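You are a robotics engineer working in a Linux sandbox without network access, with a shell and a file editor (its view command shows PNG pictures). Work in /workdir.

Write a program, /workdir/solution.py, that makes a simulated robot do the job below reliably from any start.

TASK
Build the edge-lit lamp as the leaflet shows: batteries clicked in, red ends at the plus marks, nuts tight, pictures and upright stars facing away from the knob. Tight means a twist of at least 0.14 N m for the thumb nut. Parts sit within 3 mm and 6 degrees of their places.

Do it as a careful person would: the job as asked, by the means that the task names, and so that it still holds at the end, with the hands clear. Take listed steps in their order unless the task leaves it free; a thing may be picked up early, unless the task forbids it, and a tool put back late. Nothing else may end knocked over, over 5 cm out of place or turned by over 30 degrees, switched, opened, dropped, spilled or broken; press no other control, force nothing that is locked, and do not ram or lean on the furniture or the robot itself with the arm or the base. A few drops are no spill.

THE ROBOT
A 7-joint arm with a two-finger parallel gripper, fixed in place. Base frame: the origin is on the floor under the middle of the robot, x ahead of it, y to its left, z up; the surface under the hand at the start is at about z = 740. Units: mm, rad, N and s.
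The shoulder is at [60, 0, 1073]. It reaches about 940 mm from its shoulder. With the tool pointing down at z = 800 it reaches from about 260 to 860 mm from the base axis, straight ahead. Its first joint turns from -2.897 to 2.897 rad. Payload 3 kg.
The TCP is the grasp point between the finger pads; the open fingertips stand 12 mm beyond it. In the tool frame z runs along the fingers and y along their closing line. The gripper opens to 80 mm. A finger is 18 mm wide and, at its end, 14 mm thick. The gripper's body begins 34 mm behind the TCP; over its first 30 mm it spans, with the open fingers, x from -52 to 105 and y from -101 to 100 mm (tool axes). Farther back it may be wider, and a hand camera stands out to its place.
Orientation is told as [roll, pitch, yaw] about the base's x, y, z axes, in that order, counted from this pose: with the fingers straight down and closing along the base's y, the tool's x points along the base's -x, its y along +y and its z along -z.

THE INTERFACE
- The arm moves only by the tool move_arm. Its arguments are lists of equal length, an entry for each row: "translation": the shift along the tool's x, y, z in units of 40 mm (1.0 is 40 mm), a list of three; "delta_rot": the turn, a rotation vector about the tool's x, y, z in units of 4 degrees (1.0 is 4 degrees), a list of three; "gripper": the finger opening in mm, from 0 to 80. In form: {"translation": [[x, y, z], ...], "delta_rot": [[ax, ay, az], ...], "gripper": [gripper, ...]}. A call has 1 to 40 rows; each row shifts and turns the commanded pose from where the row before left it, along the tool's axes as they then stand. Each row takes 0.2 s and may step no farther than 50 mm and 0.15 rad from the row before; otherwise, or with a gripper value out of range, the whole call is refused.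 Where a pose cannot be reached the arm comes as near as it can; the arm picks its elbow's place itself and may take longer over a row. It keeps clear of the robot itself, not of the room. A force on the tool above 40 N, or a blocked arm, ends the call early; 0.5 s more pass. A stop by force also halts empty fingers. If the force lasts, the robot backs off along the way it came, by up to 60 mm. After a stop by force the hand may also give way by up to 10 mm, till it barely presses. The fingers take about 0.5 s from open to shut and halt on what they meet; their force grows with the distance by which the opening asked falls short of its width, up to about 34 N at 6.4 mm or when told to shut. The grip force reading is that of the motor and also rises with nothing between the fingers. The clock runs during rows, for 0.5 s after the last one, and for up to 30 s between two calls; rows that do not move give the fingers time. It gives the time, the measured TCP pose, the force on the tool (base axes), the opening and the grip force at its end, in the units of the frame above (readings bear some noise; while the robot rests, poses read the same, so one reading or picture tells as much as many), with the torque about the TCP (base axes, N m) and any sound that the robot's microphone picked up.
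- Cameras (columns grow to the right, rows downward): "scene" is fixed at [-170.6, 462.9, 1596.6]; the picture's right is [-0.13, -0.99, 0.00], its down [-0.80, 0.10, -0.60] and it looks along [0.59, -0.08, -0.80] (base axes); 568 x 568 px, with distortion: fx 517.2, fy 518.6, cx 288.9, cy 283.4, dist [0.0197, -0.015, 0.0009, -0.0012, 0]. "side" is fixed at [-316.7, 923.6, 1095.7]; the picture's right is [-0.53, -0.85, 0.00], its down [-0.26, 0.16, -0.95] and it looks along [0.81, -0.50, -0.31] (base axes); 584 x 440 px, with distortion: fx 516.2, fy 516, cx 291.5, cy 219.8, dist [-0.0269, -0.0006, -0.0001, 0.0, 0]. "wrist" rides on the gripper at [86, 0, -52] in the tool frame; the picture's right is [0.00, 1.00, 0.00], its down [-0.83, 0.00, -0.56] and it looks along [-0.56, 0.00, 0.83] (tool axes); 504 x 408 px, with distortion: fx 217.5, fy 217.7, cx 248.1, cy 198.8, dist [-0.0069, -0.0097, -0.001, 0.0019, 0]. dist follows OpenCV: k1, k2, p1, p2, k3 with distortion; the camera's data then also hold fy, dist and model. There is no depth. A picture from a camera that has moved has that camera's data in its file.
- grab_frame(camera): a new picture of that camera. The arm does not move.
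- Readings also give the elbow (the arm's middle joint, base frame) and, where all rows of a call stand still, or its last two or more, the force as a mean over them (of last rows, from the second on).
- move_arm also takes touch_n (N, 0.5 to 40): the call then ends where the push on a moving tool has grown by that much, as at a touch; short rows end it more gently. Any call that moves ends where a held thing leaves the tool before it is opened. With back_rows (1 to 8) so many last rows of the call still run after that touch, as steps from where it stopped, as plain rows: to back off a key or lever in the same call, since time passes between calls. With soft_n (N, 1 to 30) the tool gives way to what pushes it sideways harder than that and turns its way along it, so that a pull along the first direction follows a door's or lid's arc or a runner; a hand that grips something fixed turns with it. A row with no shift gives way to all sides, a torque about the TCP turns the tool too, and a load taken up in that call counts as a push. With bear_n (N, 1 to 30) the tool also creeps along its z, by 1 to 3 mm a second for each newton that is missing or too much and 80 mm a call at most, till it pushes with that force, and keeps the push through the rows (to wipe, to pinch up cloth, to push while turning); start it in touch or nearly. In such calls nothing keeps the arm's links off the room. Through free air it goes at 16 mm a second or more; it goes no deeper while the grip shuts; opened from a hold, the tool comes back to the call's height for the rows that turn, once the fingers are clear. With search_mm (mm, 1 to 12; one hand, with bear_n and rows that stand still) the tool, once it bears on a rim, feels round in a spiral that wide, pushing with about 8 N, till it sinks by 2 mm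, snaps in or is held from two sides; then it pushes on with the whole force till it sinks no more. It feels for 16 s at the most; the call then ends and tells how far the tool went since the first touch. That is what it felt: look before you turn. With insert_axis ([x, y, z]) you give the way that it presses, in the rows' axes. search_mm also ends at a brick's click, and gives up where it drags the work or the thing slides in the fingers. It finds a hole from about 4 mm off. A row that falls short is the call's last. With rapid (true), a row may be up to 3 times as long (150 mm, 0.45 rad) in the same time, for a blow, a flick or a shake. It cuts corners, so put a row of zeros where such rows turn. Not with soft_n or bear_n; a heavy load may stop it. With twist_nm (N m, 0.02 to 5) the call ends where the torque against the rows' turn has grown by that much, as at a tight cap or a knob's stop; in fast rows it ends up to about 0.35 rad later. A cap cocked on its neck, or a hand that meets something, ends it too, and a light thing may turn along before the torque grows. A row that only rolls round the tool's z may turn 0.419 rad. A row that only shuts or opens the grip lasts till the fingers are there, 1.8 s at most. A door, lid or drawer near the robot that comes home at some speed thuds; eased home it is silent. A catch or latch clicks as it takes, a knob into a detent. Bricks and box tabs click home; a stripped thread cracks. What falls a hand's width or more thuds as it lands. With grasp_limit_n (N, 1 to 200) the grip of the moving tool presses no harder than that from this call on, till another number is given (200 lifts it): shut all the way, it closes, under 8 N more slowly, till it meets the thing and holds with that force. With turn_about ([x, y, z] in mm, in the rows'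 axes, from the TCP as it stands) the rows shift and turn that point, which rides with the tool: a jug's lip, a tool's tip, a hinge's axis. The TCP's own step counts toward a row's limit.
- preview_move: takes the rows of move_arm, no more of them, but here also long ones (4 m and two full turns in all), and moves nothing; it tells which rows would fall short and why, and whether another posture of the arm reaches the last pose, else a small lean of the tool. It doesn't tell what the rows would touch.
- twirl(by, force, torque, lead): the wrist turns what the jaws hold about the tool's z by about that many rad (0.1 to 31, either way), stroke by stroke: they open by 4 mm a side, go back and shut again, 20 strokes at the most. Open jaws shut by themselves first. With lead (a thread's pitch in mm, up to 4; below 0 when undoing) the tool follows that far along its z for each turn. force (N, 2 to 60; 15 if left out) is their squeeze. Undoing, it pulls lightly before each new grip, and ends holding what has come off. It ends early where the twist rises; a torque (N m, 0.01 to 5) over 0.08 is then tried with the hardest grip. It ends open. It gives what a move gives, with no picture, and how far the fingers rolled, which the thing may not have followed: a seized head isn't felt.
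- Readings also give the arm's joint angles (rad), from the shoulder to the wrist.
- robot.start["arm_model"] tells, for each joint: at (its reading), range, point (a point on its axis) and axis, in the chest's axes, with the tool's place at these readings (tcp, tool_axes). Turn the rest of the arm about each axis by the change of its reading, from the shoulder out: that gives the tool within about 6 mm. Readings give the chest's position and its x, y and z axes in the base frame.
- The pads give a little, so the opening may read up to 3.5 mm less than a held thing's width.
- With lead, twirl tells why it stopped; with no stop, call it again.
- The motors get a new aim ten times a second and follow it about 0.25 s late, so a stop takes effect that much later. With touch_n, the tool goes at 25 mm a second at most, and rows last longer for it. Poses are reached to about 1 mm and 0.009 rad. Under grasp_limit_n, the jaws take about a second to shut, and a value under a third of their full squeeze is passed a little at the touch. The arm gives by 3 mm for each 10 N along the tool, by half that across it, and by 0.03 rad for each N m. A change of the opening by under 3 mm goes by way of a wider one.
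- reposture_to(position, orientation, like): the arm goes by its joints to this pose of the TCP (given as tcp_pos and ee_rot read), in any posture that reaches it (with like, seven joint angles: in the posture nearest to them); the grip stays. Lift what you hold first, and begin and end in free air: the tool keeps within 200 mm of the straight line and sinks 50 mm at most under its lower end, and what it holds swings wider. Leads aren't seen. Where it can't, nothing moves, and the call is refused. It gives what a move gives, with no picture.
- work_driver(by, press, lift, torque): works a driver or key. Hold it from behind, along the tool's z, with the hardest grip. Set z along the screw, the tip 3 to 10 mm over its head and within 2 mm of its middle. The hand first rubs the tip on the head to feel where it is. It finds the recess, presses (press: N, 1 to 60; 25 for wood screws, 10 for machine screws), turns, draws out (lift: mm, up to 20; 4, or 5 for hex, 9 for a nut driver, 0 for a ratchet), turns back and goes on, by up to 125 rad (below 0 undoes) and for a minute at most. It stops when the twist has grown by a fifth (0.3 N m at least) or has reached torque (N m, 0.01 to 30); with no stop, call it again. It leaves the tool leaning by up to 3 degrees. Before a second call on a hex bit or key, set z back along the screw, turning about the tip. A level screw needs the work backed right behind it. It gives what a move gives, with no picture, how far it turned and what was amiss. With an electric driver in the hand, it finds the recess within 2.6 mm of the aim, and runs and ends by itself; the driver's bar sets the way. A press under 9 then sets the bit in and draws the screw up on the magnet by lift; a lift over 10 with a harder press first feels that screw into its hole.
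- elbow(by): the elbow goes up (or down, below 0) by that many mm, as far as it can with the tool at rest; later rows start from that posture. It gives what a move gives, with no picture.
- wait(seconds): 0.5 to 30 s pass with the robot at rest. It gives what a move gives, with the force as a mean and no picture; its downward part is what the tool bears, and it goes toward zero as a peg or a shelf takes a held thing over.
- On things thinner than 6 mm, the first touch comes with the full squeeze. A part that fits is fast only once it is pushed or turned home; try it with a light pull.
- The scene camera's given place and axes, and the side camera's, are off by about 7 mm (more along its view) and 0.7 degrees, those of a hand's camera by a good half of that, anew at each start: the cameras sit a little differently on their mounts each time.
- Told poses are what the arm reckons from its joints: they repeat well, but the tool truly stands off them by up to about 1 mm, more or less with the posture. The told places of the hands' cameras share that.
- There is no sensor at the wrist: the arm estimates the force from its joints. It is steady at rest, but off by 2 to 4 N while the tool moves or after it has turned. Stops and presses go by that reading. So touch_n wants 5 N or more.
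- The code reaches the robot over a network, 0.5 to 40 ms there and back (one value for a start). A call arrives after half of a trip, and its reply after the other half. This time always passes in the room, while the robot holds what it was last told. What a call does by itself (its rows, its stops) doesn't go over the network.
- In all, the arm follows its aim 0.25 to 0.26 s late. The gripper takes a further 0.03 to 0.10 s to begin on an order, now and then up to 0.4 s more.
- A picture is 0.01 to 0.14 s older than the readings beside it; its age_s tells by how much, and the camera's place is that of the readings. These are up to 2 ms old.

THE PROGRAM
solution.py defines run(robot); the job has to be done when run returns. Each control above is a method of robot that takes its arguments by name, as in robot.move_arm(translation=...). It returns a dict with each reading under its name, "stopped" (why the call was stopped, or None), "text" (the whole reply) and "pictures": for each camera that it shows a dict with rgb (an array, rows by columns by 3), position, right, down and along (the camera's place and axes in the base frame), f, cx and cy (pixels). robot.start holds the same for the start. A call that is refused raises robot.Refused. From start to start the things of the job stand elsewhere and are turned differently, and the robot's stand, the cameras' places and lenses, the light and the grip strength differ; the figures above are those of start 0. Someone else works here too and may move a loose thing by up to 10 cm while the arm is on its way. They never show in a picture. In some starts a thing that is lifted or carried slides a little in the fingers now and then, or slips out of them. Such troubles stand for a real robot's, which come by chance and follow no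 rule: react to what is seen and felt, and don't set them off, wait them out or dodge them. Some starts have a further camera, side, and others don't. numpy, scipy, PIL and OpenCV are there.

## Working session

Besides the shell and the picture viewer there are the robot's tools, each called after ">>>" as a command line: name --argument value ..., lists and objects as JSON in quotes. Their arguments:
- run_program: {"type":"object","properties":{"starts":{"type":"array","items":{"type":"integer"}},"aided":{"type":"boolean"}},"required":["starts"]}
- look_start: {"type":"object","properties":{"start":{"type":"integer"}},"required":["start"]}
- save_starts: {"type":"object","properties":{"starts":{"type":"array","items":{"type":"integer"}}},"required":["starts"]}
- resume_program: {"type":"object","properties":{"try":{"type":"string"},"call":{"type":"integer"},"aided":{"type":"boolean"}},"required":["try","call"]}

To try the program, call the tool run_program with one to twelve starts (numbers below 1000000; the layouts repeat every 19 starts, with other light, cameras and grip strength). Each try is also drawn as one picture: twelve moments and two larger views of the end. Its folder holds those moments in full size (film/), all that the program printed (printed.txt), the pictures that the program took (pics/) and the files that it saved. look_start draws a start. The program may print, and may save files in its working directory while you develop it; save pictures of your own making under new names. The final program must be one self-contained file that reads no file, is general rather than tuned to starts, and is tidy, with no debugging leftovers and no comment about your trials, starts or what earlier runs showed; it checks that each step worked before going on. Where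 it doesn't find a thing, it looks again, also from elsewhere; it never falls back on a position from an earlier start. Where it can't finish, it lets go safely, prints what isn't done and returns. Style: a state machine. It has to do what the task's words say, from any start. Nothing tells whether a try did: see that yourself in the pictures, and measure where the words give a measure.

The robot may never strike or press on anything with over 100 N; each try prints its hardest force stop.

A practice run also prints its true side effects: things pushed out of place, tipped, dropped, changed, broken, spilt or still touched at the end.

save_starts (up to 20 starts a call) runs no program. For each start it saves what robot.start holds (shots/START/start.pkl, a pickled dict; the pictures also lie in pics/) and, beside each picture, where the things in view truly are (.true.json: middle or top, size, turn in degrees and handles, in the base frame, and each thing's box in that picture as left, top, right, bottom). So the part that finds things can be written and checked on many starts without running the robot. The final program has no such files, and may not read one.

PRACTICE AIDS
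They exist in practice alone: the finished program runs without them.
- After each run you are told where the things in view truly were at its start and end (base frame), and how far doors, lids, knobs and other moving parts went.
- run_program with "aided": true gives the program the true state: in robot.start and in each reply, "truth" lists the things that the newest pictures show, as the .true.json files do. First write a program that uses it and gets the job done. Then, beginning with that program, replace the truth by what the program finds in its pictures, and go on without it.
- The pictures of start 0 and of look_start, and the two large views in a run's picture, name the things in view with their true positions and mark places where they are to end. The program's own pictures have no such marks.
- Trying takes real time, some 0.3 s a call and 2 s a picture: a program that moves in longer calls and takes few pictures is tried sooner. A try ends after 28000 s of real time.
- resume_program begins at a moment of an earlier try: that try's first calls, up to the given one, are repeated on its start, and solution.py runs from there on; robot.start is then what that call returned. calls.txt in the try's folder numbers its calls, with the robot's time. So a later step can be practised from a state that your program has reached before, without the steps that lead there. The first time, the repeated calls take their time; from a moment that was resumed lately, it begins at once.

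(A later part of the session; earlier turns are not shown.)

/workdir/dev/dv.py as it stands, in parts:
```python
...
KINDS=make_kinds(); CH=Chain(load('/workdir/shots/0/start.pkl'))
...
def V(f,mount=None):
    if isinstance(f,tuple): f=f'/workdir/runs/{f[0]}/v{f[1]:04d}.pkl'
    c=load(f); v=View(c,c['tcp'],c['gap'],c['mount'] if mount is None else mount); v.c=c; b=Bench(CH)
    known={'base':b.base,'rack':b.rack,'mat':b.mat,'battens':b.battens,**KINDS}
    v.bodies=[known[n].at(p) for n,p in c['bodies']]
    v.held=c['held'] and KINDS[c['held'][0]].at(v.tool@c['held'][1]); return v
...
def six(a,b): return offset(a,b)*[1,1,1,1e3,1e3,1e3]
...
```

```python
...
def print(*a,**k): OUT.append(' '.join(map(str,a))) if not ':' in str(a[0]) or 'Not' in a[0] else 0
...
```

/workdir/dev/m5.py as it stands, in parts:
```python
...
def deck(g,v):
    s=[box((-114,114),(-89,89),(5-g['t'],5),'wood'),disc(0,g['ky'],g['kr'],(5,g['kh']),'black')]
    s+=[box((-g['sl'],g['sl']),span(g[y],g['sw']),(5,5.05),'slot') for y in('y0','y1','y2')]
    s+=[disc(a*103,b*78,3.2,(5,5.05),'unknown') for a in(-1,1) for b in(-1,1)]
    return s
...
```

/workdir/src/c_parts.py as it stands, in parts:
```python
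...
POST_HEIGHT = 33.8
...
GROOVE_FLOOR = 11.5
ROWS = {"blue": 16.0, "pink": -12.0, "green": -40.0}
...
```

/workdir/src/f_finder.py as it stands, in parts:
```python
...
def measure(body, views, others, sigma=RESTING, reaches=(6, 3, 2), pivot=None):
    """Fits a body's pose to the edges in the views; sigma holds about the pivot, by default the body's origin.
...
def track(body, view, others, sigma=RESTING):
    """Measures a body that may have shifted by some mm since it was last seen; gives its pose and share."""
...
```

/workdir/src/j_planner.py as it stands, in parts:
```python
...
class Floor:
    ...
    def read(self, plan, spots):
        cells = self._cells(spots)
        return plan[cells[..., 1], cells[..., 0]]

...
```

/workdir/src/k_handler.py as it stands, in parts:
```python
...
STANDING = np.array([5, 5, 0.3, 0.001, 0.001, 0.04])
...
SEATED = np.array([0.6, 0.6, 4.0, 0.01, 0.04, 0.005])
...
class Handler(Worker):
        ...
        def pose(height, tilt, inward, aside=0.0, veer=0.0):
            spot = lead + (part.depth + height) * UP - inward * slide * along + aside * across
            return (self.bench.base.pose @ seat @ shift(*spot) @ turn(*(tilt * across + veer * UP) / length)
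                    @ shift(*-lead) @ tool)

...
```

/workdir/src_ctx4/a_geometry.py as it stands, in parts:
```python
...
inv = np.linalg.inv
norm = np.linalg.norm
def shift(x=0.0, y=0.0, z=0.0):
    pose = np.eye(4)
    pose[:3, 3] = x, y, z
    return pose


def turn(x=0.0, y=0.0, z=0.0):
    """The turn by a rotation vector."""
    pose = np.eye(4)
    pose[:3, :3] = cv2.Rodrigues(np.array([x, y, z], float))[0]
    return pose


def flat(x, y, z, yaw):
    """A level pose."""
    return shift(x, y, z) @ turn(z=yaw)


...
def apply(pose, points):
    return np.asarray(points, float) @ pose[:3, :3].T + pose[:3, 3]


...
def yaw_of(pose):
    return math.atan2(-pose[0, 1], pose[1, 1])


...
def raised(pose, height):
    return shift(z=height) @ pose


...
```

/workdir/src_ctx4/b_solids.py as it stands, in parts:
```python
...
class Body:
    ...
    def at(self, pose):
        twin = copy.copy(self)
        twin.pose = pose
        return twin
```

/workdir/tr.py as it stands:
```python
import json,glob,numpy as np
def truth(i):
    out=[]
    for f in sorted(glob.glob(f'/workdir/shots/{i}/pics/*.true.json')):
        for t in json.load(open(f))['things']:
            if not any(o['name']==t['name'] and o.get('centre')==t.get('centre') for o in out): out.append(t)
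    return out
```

```bash
cd /workdir; cat > dev/l1.py <<'E'
exec(open('/workdir/dev/dv.py').read())
def about(p,t): return shift(*p)@t@shift(*-np.array(p))
for i,ns in ((38,(410,430,450)),(39,(469,493,504)),(42,(404,424,478,489)),(44,(390,410,421)),(48,(435,455,466))):
  for n in ns:
    v=V((f'016_start{i}',n)); B={b.name:b for b in v.bodies}; deck=B['deck']; p,sh=track(deck,v,[b for b in v.bodies if b is not deck],STANDING)
    base=flat(*p[:2,3],B['base'].pose[2,3],yaw_of(p)); deck.pose=raised(base,POST_HEIGHT); o=[]
    panes=[KINDS[t+' pane'].at(base@shift(0,ROWS[t],GROOVE_FLOOR)) for t in ROWS if t+' pane' not in B or norm((B[t+' pane'].pose-base)[:2,3])<60]
    for b in panes:
        oth=[deck]+[x for x in panes if x is not b]; R=[]
        for r in (0,.035,-.035,.07,-.07,.11,-.11,.15):
            q,sh,db=measure(b.at(b.pose@about((0,0,10),turn(x=r))),[v],oth,SEATED,(4,2)); c=(0,0,b.corners[:,2].max()/2)
            R.append((sh,r,(apply(inv(b.pose)@q,c)-c),six(b.pose,q)[3]))
        R.sort(key=lambda x:-x[0]); o.append(f'{b.name[:2]} '+' '.join(f'{s:.2f}:y{d[1]:.1f},z{d[2]:.1f}' for s,r,d,ro in R[:3]))
    print(i,n,' | '.join(o))
E
python dev/l1.py
```

```text
38 410 bl 1.00:y0.7,z-0.8 0.99:y0.5,z-0.8 0.99:y0.6,z-0.8
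38 430 bl 1.00:y2.3,z0.1 1.00:y2.2,z0.1 0.99:y2.0,z-0.4 | pi 1.00:y-2.3,z-0.5 1.00:y-2.0,z-0.4 0.97:y-2.3,z-0.5
38 450 bl 1.00:y2.2,z0.4 1.00:y2.3,z0.4 1.00:y2.0,z-0.1 | pi 1.00:y2.9,z-1.1 1.00:y2.8,z-2.0 0.93:y2.7,z-4.1 | gr 1.00:y-1.8,z1.2 1.00:y-1.6,z0.7 0.95:y-1.3,z-3.0
39 469 bl 1.00:y-0.1,z0.3 1.00:y-0.2,z-0.0 1.00:y-0.0,z0.5
39 493 bl 1.00:y4.6,z0.3 1.00:y4.5,z0.1 0.99:y4.7,z0.4 | pi 1.00:y-1.6,z-1.5 0.93:y-1.5,z-2.7 0.92:y-1.2,z-5.4
39 504 bl 1.00:y2.6,z0.1 1.00:y4.0,z-0.1 1.00:y5.6,z-1.3 | pi 1.00:y-1.8,z-0.0 1.00:y-1.9,z-0.3 0.88:y-1.2,z-0.3
42 404 bl 1.00:y3.0,z0.6 1.00:y2.1,z0.8 0.99:y1.4,z-0.3
42 424 bl 1.00:y2.6,z0.7 1.00:y2.2,z0.7 0.99:y1.9,z0.6 | pi 1.00:y-1.8,z-1.0 1.00:y-1.8,z-2.0 0.98:y-1.8,z-3.7
42 478 bl 0.90:y-9.9,z-1.3 0.20:y-8.8,z0.2 0.08:y-4.7,z-0.1 | pi 0.95:y-0.3,z0.4 0.95:y-0.2,z-0.3 0.94:y-0.2,z-1.0 | gr 0.97:y-1.0,z-0.3 0.95:y-1.1,z-1.2 0.90:y-1.0,z-5.5
42 489 bl 0.97:y-10.4,z-0.1 0.27:y-9.0,z-0.4 0.25:y1.7,z-0.1 | pi 0.14:y-1.3,z-2.6 0.12:y-0.5,z2.0 0.11:y-2.2,z-5.6 | gr 0.97:y-1.5,z0.0 0.97:y-1.4,z-1.3 0.97:y-1.2,z-2.9
44 390 bl 0.99:y0.4,z-0.7 0.99:y0.4,z-0.7 0.99:y0.5,z-0.6
44 410 bl 1.00:y4.6,z-1.0 1.00:y4.5,z-1.0 1.00:y4.4,z-1.1 | pi 0.91:y-2.7,z0.5 0.89:y-2.4,z0.7 0.72:y-2.0,z-5.3
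44 421 bl 1.00:y4.2,z0.4 0.98:y-1.8,z-0.5 0.96:y3.9,z2.5 | pi 0.92:y-2.2,z-2.3 0.81:y-2.1,z-0.3 0.70:y-2.4,z-3.0
48 435 bl 1.00:y-1.7,z0.1 1.00:y-1.5,z0.2 0.99:y-1.5,z0.4
48 455 bl 1.00:y4.6,z0.4 1.00:y4.5,z0.4 1.00:y4.4,z0.3 | pi 0.84:y-1.9,z-4.2 0.83:y-2.8,z-0.1 0.82:y-3.3,z2.2
48 466 bl 1.00:y2.3,z0.5 1.00:y4.2,z-0.1 1.00:y6.3,z-0.9 | pi 1.00:y-3.1,z-0.1 0.98:y-2.7,z-3.6 0.81:y-3.7,z-0.1
```

```bash
cd /workdir && wc -l src/*.py dev/*.py && cat src/a_geometry.py src/b_solids.py src/c_parts.py
```

```text
    99 src/a_geometry.py
    97 src/b_solids.py
   103 src/c_parts.py
   202 src/d_view.py
   140 src/e_arm.py
   152 src/f_finder.py
   145 src/g_kinds.py
   145 src/h_bench.py
   143 src/i_worker.py
   175 src/j_planner.py
   256 src/k_handler.py
   346 src/l_job.py
    21 dev/base_model.py
     8 dev/c1.py
    36 dev/cal0.py
    18 dev/col.py
    26 dev/dv.py
    17 dev/e1.py
    34 dev/e2.py
    34 dev/e3.py
    29 dev/f1.py
    19 dev/f2.py
     9 dev/f3.py
    29 dev/f4.py
    13 dev/f5.py
    16 dev/g2.py
    13 dev/g3.py
    43 dev/geo.py
    63 dev/ghost.py
    42 dev/h1.py
     9 dev/h2.py
    52 dev/hooks.py
    14 dev/l1.py
    14 dev/lay.py
     9 dev/lay2.py
    71 dev/lib0.py
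     5 dev/ls.py
    19 dev/m1.py
    50 dev/m2.py
    15 dev/m3.py
    16 dev/m4.py
    42 dev/m5.py
    12 dev/m5b.py
    14 dev/m6.py
    11 dev/m7.py
    54 dev/p1.py
    25 dev/pfit.py
    16 dev/st.py
    13 dev/st2.py
    25 dev/t1.py
    18 dev/t2.py
    33 dev/t3.py
    10 dev/v.py
    20 dev/v1.py
    32 dev/x1.py
    13 dev/x2.py
    16 dev/z.py
  3101 total
"""Builds the edge-lit lamp in the leaflet's order, guided by the wrist camera and by touch.

Lengths are in mm and angles in rad. Poses are 4 x 4 matrices. In the lamp's own frame x runs
to the right as seen from the front, y towards the batteries, and z up from the base plate.
"""
import copy
import math
from enum import Enum, auto
from functools import lru_cache
from itertools import product

import cv2
import numpy as np

cv2.setNumThreads(1)

# ---------------------------------------------------------------------------- geometry

UP = np.array([0.0, 0.0, 1.0])
FINGERS_DOWN = np.diag([-1.0, 1.0, -1.0, 1.0])
inv = np.linalg.inv
norm = np.linalg.norm


def shift(x=0.0, y=0.0, z=0.0):
    pose = np.eye(4)
    pose[:3, 3] = x, y, z
    return pose


def turn(x=0.0, y=0.0, z=0.0):
    """The turn by a rotation vector."""
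    pose = np.eye(4)
    pose[:3, :3] = cv2.Rodrigues(np.array([x, y, z], float))[0]
    return pose


def flat(x, y, z, yaw):
    """A level pose."""
    return shift(x, y, z) @ turn(z=yaw)


def nudge(six):
    return shift(*six[:3]) @ turn(*six[3:])


def offset(a, b):
    """The shift and rotation vector that lead from pose a to pose b, in a's axes."""
    step = inv(a) @ b
    return np.r_[step[:3, 3], cv2.Rodrigues(step[:3, :3])[0].ravel()]


def apply(pose, points):
    return np.asarray(points, float) @ pose[:3, :3].T + pose[:3, 3]


def lattice(xs, ys, zs):
    return np.array(list(product(*map(np.atleast_1d, (xs, ys, zs)))), float).reshape(-1, 3)


def in_plan(points):
    """Points seen from above, as complex numbers."""
    return np.asarray(points)[..., :2] @ [1, 1j]


def yaw_of(pose):
    return math.atan2(-pose[0, 1], pose[1, 1])


def wrap(angle):
    return (angle + math.pi) % (2 * math.pi) - math.pi


def unit(vector):
    return vector / np.maximum(norm(vector, axis=-1, keepdims=True), 1e-9)


def raised(pose, height):
    return shift(z=height) @ pose


def hand_at(point, yaw, lean=0.0):
    """A tool pose with the camera looking towards yaw; a positive lean points the fingers that way too."""
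    return flat(*point, yaw) @ turn(y=-lean) @ FINGERS_DOWN


def least_squares(misfit, sigma, start=None, rounds=4, spread=0.3):
    """Robust Gauss-Newton fit of parameters that are expected within sigma of zero."""
    x = np.zeros(len(sigma)) if start is None else start.copy()
    steps = np.minimum(sigma, 1e-3)
    for _ in range(rounds):
        error = misfit(x)
        slope = np.stack([(misfit(x + step * axis) - error) / step
                          for step, axis in zip(steps, np.eye(len(x)))], 1)
        scale = max(spread, 1.5 * np.median(np.abs(error)))
        weight = 0.25 / (scale ** 2 + error ** 2) * scale ** 2 / (scale ** 2 + 0.1 * error ** 2)
        normal = slope.T @ (slope * weight[:, None]) + np.diag(sigma ** -2.0)
        x -= np.linalg.solve(normal, slope.T @ (weight * error) + x / sigma ** 2)
    return x, np.sqrt(np.diag(inv(normal)))


# ---------------------------------------------------------------------------- solid models

FAR = 40.0
# Colours relative to the table's, as red, green, blue.
TONES = {
    "pale": (1.0, 1.0, 1.0), "print": (0.45, 0.3, 0.22), "black": (0.15, 0.15, 0.15),
    "green": (0.15, 0.6, 0.33), "pink": (0.8, 0.3, 0.52), "blue": (0.17, 0.35, 0.72),
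    "red": (0.8, 0.2, 0.17), "navy": (0.17, 0.2, 0.3), "wood": (0.55, 0.36, 0.23),
    "birch": (1.0, 0.97, 0.82), "brass": (0.65, 0.46, 0.08), "slot": (0.15, 0.1, 0.07),
    "grey": (0.3, 0.32, 0.35), "steel": (0.7, 0.7, 0.72), "unknown": (math.nan,) * 3,
}


class Solid:
    """A convex prism: an outline in x and y, drawn along z and then placed."""

    def __init__(self, outline, low, high, tone, place=np.eye(4), spacing=2.5):
        outline = cv2.convexHull(np.array(outline, np.float32))[:, 0].astype(float)
        count = len(outline)
        sides = unit(np.roll(outline, -1, 0) - outline) @ [[0, -1, 0], [1, 0, 0]]
        bottom, top = (np.c_[outline, np.full(count, z)] for z in (low, high))
        self.shade, self.tone = tone, np.array(TONES[tone])
        self.corners = apply(place, np.vstack([bottom, top]))
        self.normals = np.vstack([sides, -UP, UP]) @ place[:3, :3].T
        self.levels = (self.corners @ self.normals.T).max(0)
        points, tangents, faces = [], [], []
        for i in range(count):
            j = (i + 1) % count
            for a, b, pair in ((i, j, (i, count)), (count + i, count + j, (i, count + 1)), (j, count + j, (i, j))):
                line = self.corners[b] - self.corners[a]
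                n = max(1, round(norm(line) / spacing)) if norm(line) > 0.5 else 0
                points += [self.corners[a] + line * (k + 0.5) / n for k in range(n)]
                tangents += [unit(line)] * n
                faces += [self.normals[list(pair)]] * n
        self.points, self.tangents, self.faces = np.array(points), np.array(tangents), np.array(faces)
        cap = apply(place, lattice(*(np.arange(a + 8, b - 6, 8) for a, b in zip(outline.min(0), outline.max(0))), high))
        self.cap = cap[self.distances(cap) < 0.01]

    def depths(self, eye, rays):
        """How far along each ray the solid is met; infinite for a miss."""
        towards = rays @ self.normals.T
        with np.errstate(divide="ignore", invalid="ignore"):
            reach = (self.levels - self.normals @ eye) / towards
        enter = np.where(towards < 0, reach, 0.0).max(1)
        leave = np.where(towards >= 0, reach, np.inf).min(1)
        return np.where(enter < leave, enter, np.inf)

    def placed(self, pose):
        twin = copy.copy(self)
        twin.corners, twin.points, twin.cap = (apply(pose, p) for p in (self.corners, self.points, self.cap))
        twin.normals, twin.tangents, twin.faces = (v @ pose[:3, :3].T for v in (self.normals, self.tangents, self.faces))
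        twin.levels = self.levels + twin.normals @ pose[:3, 3]
        return twin

    def distances(self, points):
        """A lower bound of each point's distance from the solid."""
        return (points @ self.normals.T - self.levels).max(1)


ALONG_X = np.array([[0, 0, 1, 0], [1, 0, 0, 0], [0, 1, 0, 0], [0, 0, 0, 1.0]])
ALONG_Y = np.array([[1, 0, 0, 0], [0, 0, -1, 0], [0, 1, 0, 0], [0, 0, 0, 1.0]])


def box(xs, ys, zs, tone, spacing=2.5):
    return Solid(list(product(xs, ys)), min(zs), max(zs), tone, spacing=spacing)


def disc(x, y, radius, zs, tone, place=np.eye(4), sides=24):
    angles = np.arange(sides) * 2 * math.pi / sides
    return Solid(np.c_[x + radius * np.cos(angles), y + radius * np.sin(angles)], *zs, tone, place)


def span(middle, half):
    return middle - half, middle + half


class Body:
    """A rigid thing made of solids, at a pose; the pose is None while it is not known."""

    def __init__(self, name, solids, pose=None):
        self.name, self.solids, self.pose = name, solids, pose
        self.corners = np.vstack([solid.corners for solid in solids])
        points = np.vstack([self.corners] + [part for solid in solids for part in (solid.points, solid.cap)])
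        self.points = points[np.unique(np.floor(points / 3), axis=0, return_index=True)[1]]

    def distance(self, points):
        """How near the points come to the body."""
        local = apply(inv(self.pose), points)
        local = local[((local > self.corners.min(0) - FAR) & (local < self.corners.max(0) + FAR)).all(1)]
        return min(solid.distances(local).min(initial=FAR) for solid in self.solids)

    def at(self, pose):
        twin = copy.copy(self)
        twin.pose = pose
        return twin


# ---------------------------------------------------------------------------- the kit

PLATE_HEIGHT = 11.0
POST_HEIGHT = 33.8
DECK_THICKNESS = 5.0
DECK_TOP = POST_HEIGHT + DECK_THICKNESS
STUD_TOP = 47.0
GROOVE_FLOOR = 11.5
ROWS = {"blue": 16.0, "pink": -12.0, "green": -40.0}
CLIPS = (-57.0, 0.0, 57.0)
CLIP_ROW, CLIP_HEIGHT = 48.0, 10.8
STUDS = [(-103.0, 78.0), (103.0, 78.0), (103.0, -78.0), (-103.0, -78.0)]
KNOB = (0.0, 52.0)
PANE_TOPS = {
    "blue": [(-58, 138), (-40, 152), (0, 152), (35, 140), (58, 118)],
    "pink": [(-58, 62), (24, 118), (58, 85.3)],
    "green": [(-58, 80), (-25, 80), (20, 70.5), (58, 55)],
}
PANELS = {"left panel": (141, "print"), "right panel": (141, "print"),
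          "long panel": (191, "print"), "star panel": (191, "birch")}
BATTEN_HEIGHT = 20.0
MAT_THICKNESS = 5.0
RACK_FLOOR = 6.0
RACK_SLOTS = {"left panel": -132.0, "right panel": -88.0, "long panel": -44.0, "star panel": 0.0,
              "green pane": 44.0, "pink pane": 88.0, "blue pane": 132.0}
FINGERTIP = 12.0


def base_solids():
    solids = [box((-110, 110), (-85, 85), (-PLATE_HEIGHT, 0), "pale", 6)]
    for (x, y) in STUDS:
        for xs, ys in (((95.9, 110), (70.9, 85)), ((90, 95.9), (79.5, 85)), ((90, 95.9), (70.9, 74.5)),
                       ((90, 99.5), (65, 70.9)), ((104.5, 110), (65, 70.9))):
            solids.append(box(np.copysign(xs, x), np.copysign(ys, y), (0, POST_HEIGHT), "black"))
        solids.append(disc(x, y, 2.5, (POST_HEIGHT, STUD_TOP), "unknown", sides=8))
    for side, (tone, y) in product((-1, 1), ROWS.items()):
        solids.append(disc(side * 74, y, 6.1, (0, 0.1), tone))
        solids.append(box((side * 60.6, side * 63.6), span(y, 10.6), (0, 5.8), "black"))
        solids += [box((side * 42, side * 60.6), span(y + wall, 1.5), (0, 5.8), "black") for wall in (-9.1, 9.1)]
    for x, end in product(CLIPS, (-18, 18)):
        solids += [box(span(x + end, 3), span(CLIP_ROW + jaw, 1.5), (0, 11.2), "black") for jaw in (-8.9, 8.9)]
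        solids.append(box(span(x + end, 3), span(CLIP_ROW, 7.4), (0, 3), "unknown"))
    solids += [box(span(x, 2), span(CLIP_ROW, 6), (0, 15), "unknown") for x in (-85.5, -28.5, 28.5, 85.5)]
    return solids


def bar_solids(tone):
    walls = [Solid([(side * 2.4, GROOVE_FLOOR), (side * 7, GROOVE_FLOOR), (side * 7, 18), (side * 5.2, 17.9)],
                   -60, 60, tone, ALONG_X) for side in (-1, 1)]
    strip = box((-58, 58), (-2.3, 2.3), (GROOVE_FLOOR, GROOVE_FLOOR + 0.3), "pale")
    return [box((-60, 60), (-7, 7), (0, GROOVE_FLOOR), tone, 1.5), *walls, strip]


def battery_solids():
    return [disc(0, 0, 7, (-24, 12.2), "navy", ALONG_X), disc(0, 0, 7, (12.2, 24), "red", ALONG_X)]


def panel_solids(length, tone):
    return [box(span(0, length / 2), (-2, 2), (0, 33), tone, 1.3)]


def deck_solids():
    solids = [box((-114, 114), (-89, 89), (0, DECK_THICKNESS), "wood"),
              disc(*KNOB, 14, (DECK_THICKNESS, 26.3), "black")]
    face = (DECK_THICKNESS, DECK_THICKNESS + 0.05)
    solids += [box((-58.9, 58.9), span(y, 2.6), face, "slot") for y in ROWS.values()]
    return solids + [disc(x, y, 3.2, face, "unknown", sides=8) for x, y in STUDS]


def nut_solids():
    return [disc(0, 0, 10.6, (0, 11.5), "brass"), disc(0, 0, 8.7, (11.5, 14), "brass")]


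def pane_solids(tone):
    return [Solid([(-58, 0), (58, 0), *PANE_TOPS[tone]], -2, 2, tone, ALONG_Y, 1.3)]


def rack_solids():
    return [box((-45, 45), (-150, 22), (-RACK_FLOOR, 12), "grey"), box((-45, 45), (22, 150), (-RACK_FLOOR, 28), "grey")]


def mat_solids():
    return [box((-32, 32), (-43, 43), (0, MAT_THICKNESS), "grey")]


@lru_cache(maxsize=None)
def fingers(gap):
    """The two fingers at an opening, in the tool's axes."""
    outlines = (((0, FINGERTIP), (13.8, FINGERTIP), (15.3, -5), (0, -5)),
                ((8, -5), (15.3, -5), (25, -20), (26, -36), (9, -36)))
    return Body("fingers", [Solid([(side * (gap / 2 + y), z) for y, z in outline], -9.5, 9.5, "unknown", ALONG_X)
                            for outline in outlines for side in (-1, 1)])


PALM = Body("palm", [
    Solid([(-19, -35), (19, -35), (31, -70), (31, -105), (-31, -105), (-31, -70)], -102, 102, "unknown", ALONG_Y, 4),
    Solid([(96, -44), (114, -62), (92, -88), (30, -95), (30, -82), (74, -60)], -16, 16, "unknown", ALONG_Y, 4),
    box((-53, -25), (-22, 22), (-86, -47), "unknown", 4),
    disc(0, 0, 48, (-260, -105), "unknown", sides=12),
    box((-48, 80), (-48, 88), (-145, -105), "unknown", 8),
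])
```

```bash
cd /workdir && cat src/d_view.py src/e_arm.py
```

```text
# ---------------------------------------------------------------------------- pictures

# The wrist camera's nominal pose on the tool: columns are the picture's right, down and along.
MOUNT = shift(86.3, 0.0, -52.0) @ turn(y=-0.5972) @ turn(z=math.pi / 2)
CONTRAST = 1.3 * np.eye(3) - 1.0 / 3.0
# Middle hue and half its range in degrees, range of saturation, range of value.
SHADES = {
    "green": (140, 26, (0.18, 2), (0.2, 9)), "pink": (333, 19, (0.17, 2), (0.3, 9)),
    "blue": (218, 19, (0.25, 2), (0.35, 9)), "red": (0, 14, (0.38, 2), (0.42, 9)),
    "green dot": (146, 35, (0.11, 2), (0.4, 9)), "pink dot": (333, 25, (0.14, 2), (0.45, 9)),
    "blue dot": (218, 25, (0.16, 2), (0.5, 9)), "navy": (226, 35, (0.12, 0.62), (-1, 0.66)),
    "brass": (44, 13, (0.45, 2), (0.4, 9)), "wood": (22, 12, (0.3, 0.72), (0.33, 0.95)),
    "print": (22, 22, (0.2, 2), (-1, 0.85)), "black": (0, 360, (-1, 2), (-1, 0.42)),
    "grey": (0, 360, (-1, 0.27), (0.17, 0.62)), "pale": (0, 360, (-1, 0.17), (0.48, 9)),
    "table": (0, 360, (-1, 0.13), (0.64, 9)),
}


class View:
    """One picture with its camera, white-balanced on the table."""

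    def __init__(self, picture, tool=None, gap=80.0, mount=MOUNT):
        self.focal = np.array([picture["f"], picture["fy"]], float)
        self.centre = np.array([picture["cx"], picture["cy"]], float)
        self.dist = np.array(picture["dist"], float)
        self.pose = np.eye(4)
        self.pose[:3] = np.array([picture[key] for key in ("right", "down", "along", "position")], float).T
        left, _, right = np.linalg.svd(self.pose[:3, :3])
        self.pose[:3, :3] = left @ right
        self.tool = None
        rgb = np.asarray(picture["rgb"], np.float32)
        self.clear = np.zeros(rgb.shape[:2], bool)
        self.clear[2:-2, 2:-2] = True
        if tool is not None:
            self.tool = self.pose @ inv(MOUNT)
            self.tool[:3, 3] = tool
            self.pose = self.tool @ mount
            self.clear &= ~self._hand_mask(gap)
        self.rgb = rgb / self._white(rgb[self.clear][::15])
        self._likeness = {}

    def _hand_mask(self, gap):
        mask = np.zeros(self.clear.shape, np.uint8)
        palm = self.project(apply(self.tool, [(29, -15, -33), (29, 15, -33)]))
        mask[int(palm[:, 1].min()):] = 1
        for solid in fingers(round(gap)).solids:
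            outline = np.rint(self.project(apply(self.tool, solid.corners))).astype(np.int32)
            cv2.fillConvexPoly(mask, cv2.convexHull(outline), 1)
        return cv2.dilate(mask, np.ones((9, 9), np.uint8)) > 0

    @staticmethod
    def _white(pixels):
        pixels = pixels[np.ptp(pixels, axis=1) < 0.3 * pixels.max(1)]
        level = pixels.sum(1)
        low, high = np.percentile(level, [60, 90])
        return np.median(pixels[(level >= low) & (level <= high)], axis=0).astype(np.float32)

    def pixels(self, local):
        """Where points given in the camera's axes show."""
        x, y = np.moveaxis(np.clip(local[..., :2] / np.maximum(local[..., 2:], 1e-3), -1.8, 1.8), -1, 0)
        k1, k2, p1, p2, k3 = self.dist
        r = x * x + y * y
        gain = 1 + r * (k1 + r * (k2 + r * k3))
        bent = np.stack([x * gain + 2 * p1 * x * y + p2 * (r + 2 * x * x),
                         y * gain + 2 * p2 * x * y + p1 * (r + 2 * y * y)], -1)
        return bent * self.focal + self.centre

    def project(self, points):
        return self.pixels(apply(inv(self.pose), points))

    def rays(self, pixels):
        ideal = (pixels - self.centre) / self.focal
        for _ in range(3):
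            ideal = ideal + (pixels - self.pixels(np.c_[ideal, np.ones(len(ideal))])) / self.focal
        return unit(np.c_[ideal, np.ones(len(ideal))]) @ self.pose[:3, :3].T

    def ground(self, pixels, height):
        """Where the pixels' rays meet a level plane."""
        rays = self.rays(np.asarray(pixels, float).reshape(-1, 2))
        return self.pose[:3, 3] + rays * ((height - self.pose[2, 3]) / np.minimum(rays[:, 2:], -1e-3))

    def _read(self, picture, pixels):
        columns, rows = np.moveaxis(np.rint(np.clip(pixels, 0, np.array(picture.shape[::-1]) - 1)).astype(int), -1, 0)
        return picture[rows, columns]

    def shows(self, pixels):
        return self._read(self.clear, pixels)

    def colours(self, pixels):
        grid = pixels.reshape(len(pixels), -1, 2).astype(np.float32)
        taken = cv2.remap(self.rgb, grid, None, cv2.INTER_CUBIC, borderMode=cv2.BORDER_REPLICATE)
        return taken.reshape(*pixels.shape[:-1], 3)

    def likeness(self, shade):
        """How much each pixel looks like a shade, from 0 to 1."""
        if shade not in self._likeness:
            hue, saturation, value = cv2.split(cv2.cvtColor(cv2.GaussianBlur(self.rgb, (0, 0), 0.6), cv2.COLOR_RGB2HSV))
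            middle, half, saturations, values = SHADES[shade]
            inside = [(half - np.abs((hue - middle + 180) % 360 - 180)) / 8,
                      (saturation - saturations[0]) / 0.1, (saturations[1] - saturation) / 0.1,
                      (value - values[0]) / 0.1, (values[1] - value) / 0.1]
            self._likeness[shade] = np.clip(np.min(inside, axis=0) + 0.5, 0, 1)
        return self._likeness[shade]

    def probe(self, shade, points, unseen=0.5):
        """The likeness at points of the room; a shade may begin with "not "."""
        pixels = self.project(points)
        found = self._read(self.likeness(shade.removeprefix("not ")), pixels)
        return np.where(self.shows(pixels), 1 - found if shade.startswith("not ") else found, unseen)

    def tones(self, pixels, bodies):
        """The colour that the models predict at each pixel, and the solid that gives it."""
        rays = self.rays(pixels)
        nearest = np.full(len(pixels), np.inf)
        tones = np.ones((len(pixels), 3))
        owners = np.zeros(len(pixels), np.int64)
        for body in bodies:
            to_camera = inv(self.pose) @ body.pose
            eye, local = inv(to_camera)[:3, 3], rays @ body.pose[:3, :3]
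            for solid in body.solids:
                corners = apply(to_camera, solid.corners)
                if corners[:, 2].min() > 5:
                    outline = self.pixels(corners)
                    near = np.flatnonzero(((pixels > outline.min(0) - 3) & (pixels < outline.max(0) + 3)).all(1))
                else:
                    near = np.arange(len(pixels) if corners[:, 2].max() > 0 else 0)
                if len(near):
                    depth = solid.depths(eye, local[near])
                    first = depth < nearest[near]
                    hit = near[first]
                    nearest[hit], tones[hit], owners[hit] = depth[first], solid.tone, id(solid)
        return tones, owners


class Edges:
    """The outline of a body as one view should show it, matched with the edges that it does show."""

    def __init__(self, view, body, others, reach, most=900):
        self.view = view
        self.points, self.normals, self.found = np.zeros((0, 3)), np.zeros((0, 2)), np.zeros((0, 2))
        self.expected = 0
        points, tangents, outward, owners = self._outline(view, body)
        where = view.project(apply(body.pose, points))
        along = view.project(apply(body.pose, points + 0.2 * tangents)) - where
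        normals = unit(along) @ [[0, 1.0], [-1.0, 0]]
        normals *= np.sign(((view.project(apply(body.pose, points + 0.2 * outward)) - where) * normals).sum(1))[:, None]
        keep = np.flatnonzero(view.shows(where) & (norm(along, axis=1) > 0.02))
        keep = keep[::len(keep) // (3 * most) + 1]
        if not len(keep):
            return
        points, where, normals, owners = points[keep], where[keep], normals[keep], owners[keep]
        probes = where + np.array([-0.1, -1.5, 0.3, 2.5])[:, None, None] * normals
        tones, met = view.tones(probes.reshape(-1, 2), [body, *others])
        tones = tones.reshape(4, -1, 3)
        contrast = (tones[0] - tones[2]) @ CONTRAST
        keep = ((met[:len(points)] == owners) & (norm(contrast, axis=1) > 0.1)
                & (norm(tones[1] - tones[0], axis=1) < 0.1) & (norm(tones[3] - tones[2], axis=1) < 0.3))
        self.expected = int(keep.sum())
        if self.expected:
            self._search(points[keep], where[keep], normals[keep], contrast[keep], reach)

    @staticmethod
    def _outline(view, body):
        eye = apply(inv(body.pose), view.pose[:3, 3])
        parts = []
        for solid in body.solids:
            facing = np.einsum("nkj,nj->nk", solid.faces, eye - solid.points) > 0
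            rim = (facing[:, 0] != facing[:, 1]) & np.isfinite(solid.tone[0])
            parts.append((solid.points[rim], solid.tangents[rim], solid.faces[rim].sum(1),
                          np.full(rim.sum(), id(solid))))
        return [np.concatenate(column) for column in zip(*parts)]

    def _search(self, points, where, normals, contrast, reach):
        steps = np.arange(-reach - 2, reach + 2.1, 0.5)
        across = normals @ [[0, 1.0], [-1.0, 0]]
        line = where[:, None] + steps[:, None] * normals[:, None]
        colours = sum(self.view.colours(line + side * across[:, None]) for side in (-0.8, 0.0, 0.8)) / 3
        weights = contrast @ CONTRAST / (contrast ** 2).sum(1)[:, None]
        fall, light_fall = (self._fall(np.einsum("nsc,nc->ns", values, weights))
                            for values in (colours, np.maximum(colours, 0) ** 2.2))
        steps = steps[2:-2]
        inner = fall[:, 2:-2]
        peak = (inner >= fall[:, 1:-3]) & (inner > fall[:, 3:-1]) & (inner > 0.2)
        score = peak * np.minimum(inner, 0.9) * (1 - 0.45 * (steps[2:-2] / reach) ** 2)
        best, rows = score.argmax(1) + 2, np.arange(len(points))
        # Lenses blur the light itself, so the edge is placed on linear values.
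        best += np.argmax([light_fall[rows, best + k] for k in (-1, 0, 1)], 0) - 1
        before, top, after = (light_fall[rows, best + k] for k in (-1, 0, 1))
        slide = steps[best] + np.clip(0.25 * (after - before) / np.maximum(2 * top - before - after, 1e-6), -0.4, 0.4)
        good = score.max(1) > 0
        self.points, self.normals = points[good], normals[good]
        self.found = (where + slide[:, None] * normals)[good]

    @staticmethod
    def _fall(profile):
        return profile[:, :-4] + profile[:, 1:-3] - profile[:, 3:-1] - profile[:, 4:]

    def misfit(self, to_camera):
        """Signed pixel distances of the model's edge points from the edges found."""
        return ((self.view.pixels(apply(to_camera, self.points)) - self.found) * self.normals).sum(1)


# ---------------------------------------------------------------------------- the arm

ROW_TIME = 0.2
FULL_STRETCH = 713.0


class Setback(Exception):
    """A step did not work and has to be tried anew."""


class Chain:
    """The arm's seven joints."""

    def __init__(self, start):
        model, chest = start["arm_model"], np.array(start["chest position"])
        self.rest, self.limits = np.array(model["at"]), np.array(model["range"])
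        self.points, self.axes = np.array(model["point"]) + chest, unit(np.array(model["axis"]))
        self.tool = shift(*(model["tcp"] + chest))
        self.tool[:3, :3] = np.array(model["tool_axes"]).T
        self.shoulder = self.points[1]
        wrist = apply(inv(self.tool), self.points[5])
        self.wrist_back, self.wrist_aside = -wrist[2], norm(wrist[:2])

    def forward(self, joints):
        """The tool's pose, and a point on each joint's axis with that axis."""
        pose, points, axes = np.eye(4), [], []
        for point, axis, angle in zip(self.points, self.axes, joints - self.rest):
            points.append(apply(pose, point))
            axes.append(pose[:3, :3] @ axis)
            step = turn(*axis * angle)
            step[:3, 3] = point - step[:3, :3] @ point
            pose = pose @ step
        return pose @ self.tool, np.array(points), np.array(axes)

    def stretch(self, pose):
        """The least distance of the wrist from the shoulder with the tool at this pose."""
        shoulder = apply(inv(pose), self.shoulder)
        return math.hypot(shoulder[2] + self.wrist_back, norm(shoulder[:2]) - self.wrist_aside)

    def bearing(self, point):
        return math.atan2(point[1] - self.shoulder[1], point[0] - self.shoulder[0])

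    def distance(self, points):
        return norm(np.asarray(points)[..., :2] - self.shoulder[:2], axis=-1)

    def around(self, bearing, distance, height):
        return np.array([*(self.shoulder[:2] + distance * np.array([math.cos(bearing), math.sin(bearing)])), height])

    def solve(self, pose, margin=0.04):
        """Joint angles for a pose with the elbow up and a margin to their limits, or None."""
        bearing, (low, high) = self.bearing(pose[:3, 3]), self.limits.T
        middle = (low[6] + high[6]) / 2
        joints = np.array([bearing, 0.6, 0, 1.6, 0, 0.9, middle + wrap(bearing - yaw_of(pose) - middle)])
        for count in range(60):
            now, points, axes = self.forward(joints)
            error = np.r_[(pose - now)[:3, 3] / 300, cv2.Rodrigues(pose[:3, :3] @ now[:3, :3].T)[0].ravel()]
            if count > 12 and norm(error) < 1e-3:
                return joints if (joints > low + margin).all() and (joints < high - margin).all() else None
            slope = np.vstack([np.cross(axes, now[:3, 3] - points).T / 300, axes.T])
            inverse = slope.T @ inv(slope @ slope.T + 1e-4 * np.eye(6))
            upright = -0.4 * joints * (np.arange(7) == 2) * (count < 12)
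            step = inverse @ (error - slope @ upright) + upright
            joints = joints + step * min(1.0, 0.4 / max(np.abs(step).max(), 1e-9))
        return None


class Arm:
    """Moves in terms of poses. The aim is the pose last asked for, the pose is the one measured."""

    def __init__(self, robot):
        self.robot, self.chain = robot, Chain(robot.start)
        self.opening = robot.start["finger_gap"]
        self._read(robot.start)

    def _read(self, reply, aim=None):
        roll, pitch, yaw = reply["ee_rot"]
        self.pose = shift(*reply["tcp_pos"]) @ turn(z=yaw) @ turn(y=pitch) @ turn(x=roll) @ FINGERS_DOWN
        self.gap, self.joints = reply["finger_gap"], np.array(reply["joint angles"])
        self.stopped, self.heard = reply["stopped"], str(reply.get("heard"))
        self.aim = self.pose if aim is None or self.stopped else aim
        return not self.stopped

    def _rows(self, poses, **options):
        for first in range(0, len(poses), 40):
            batch = poses[first:first + 40]
            rows = np.array([offset(a, b) for a, b in zip([self.aim, *batch], batch)])
            reply = self.robot.move_arm(translation=(rows[:, :3] / 40).tolist(),
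                                        delta_rot=(np.degrees(rows[:, 3:]) / 4).tolist(),
                                        gripper=[float(np.clip(self.opening, 0, 80))] * len(rows), **options)
            if not self._read(reply, batch[-1]):
                return False
        return True

    def move(self, *goals, speed=150.0, rest=0, **options):
        """Goes through the poses in straight lines; false if the move was stopped."""
        poses = []
        for start, goal in zip([self.aim, *goals], goals):
            way = offset(start, goal)
            count = max(1, math.ceil(norm(way[:3]) / (speed * ROW_TIME)), math.ceil(norm(way[3:]) / 0.12))
            poses += [start @ nudge(way * (i + 1) / count) for i in range(count)]
        return self._rows(poses + poses[-1:] * rest, **options)

    def feel(self, step, speed=9.0, touch_n=8.0):
        """Shifts the tool until it touches something; true if it went all the way."""
        start, way = self.aim, unit(step)
        if self.move(shift(*step) @ start, speed=speed, touch_n=touch_n):
            return True
        if norm(offset(start, self.pose)[3:]) < 0.02:
            self.aim = shift(*way * ((self.pose - start)[:3, 3] @ way)) @ start
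        return False

    def swing(self, goal, joints, splits=3):
        """Goes to a pose by the joints, in halves where the whole way is refused."""
        upright = goal @ FINGERS_DOWN
        angles = [math.atan2(upright[2, 1], upright[2, 2]), -math.asin(upright[2, 0]),
                  math.atan2(upright[1, 0], upright[0, 0])]
        try:
            reply = self.robot.reposture_to(position=goal[:3, 3].tolist(), orientation=angles, like=joints.tolist())
        except self.robot.Refused:
            if not splits:
                raise
            half = (self.joints + joints) / 2
            return self.swing(self.chain.forward(half)[0], half, splits - 1) and self.swing(goal, joints, splits - 1)
        return self._read(reply, goal)

    def grip(self, opening, force=200.0):
        self.opening = opening
        self._rows([self.aim] * 2, grasp_limit_n=force)

    def twirl(self, **options):
        """Turns what is between the jaws; gives how far the fingers rolled."""
        reply = self.robot.twirl(**options)
        self._read(reply)
        self.opening = self.gap
        return reply["fingers rolled"]

    def picture(self, camera):
        return self.robot.grab_frame(camera=camera)["pictures"][camera]
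```

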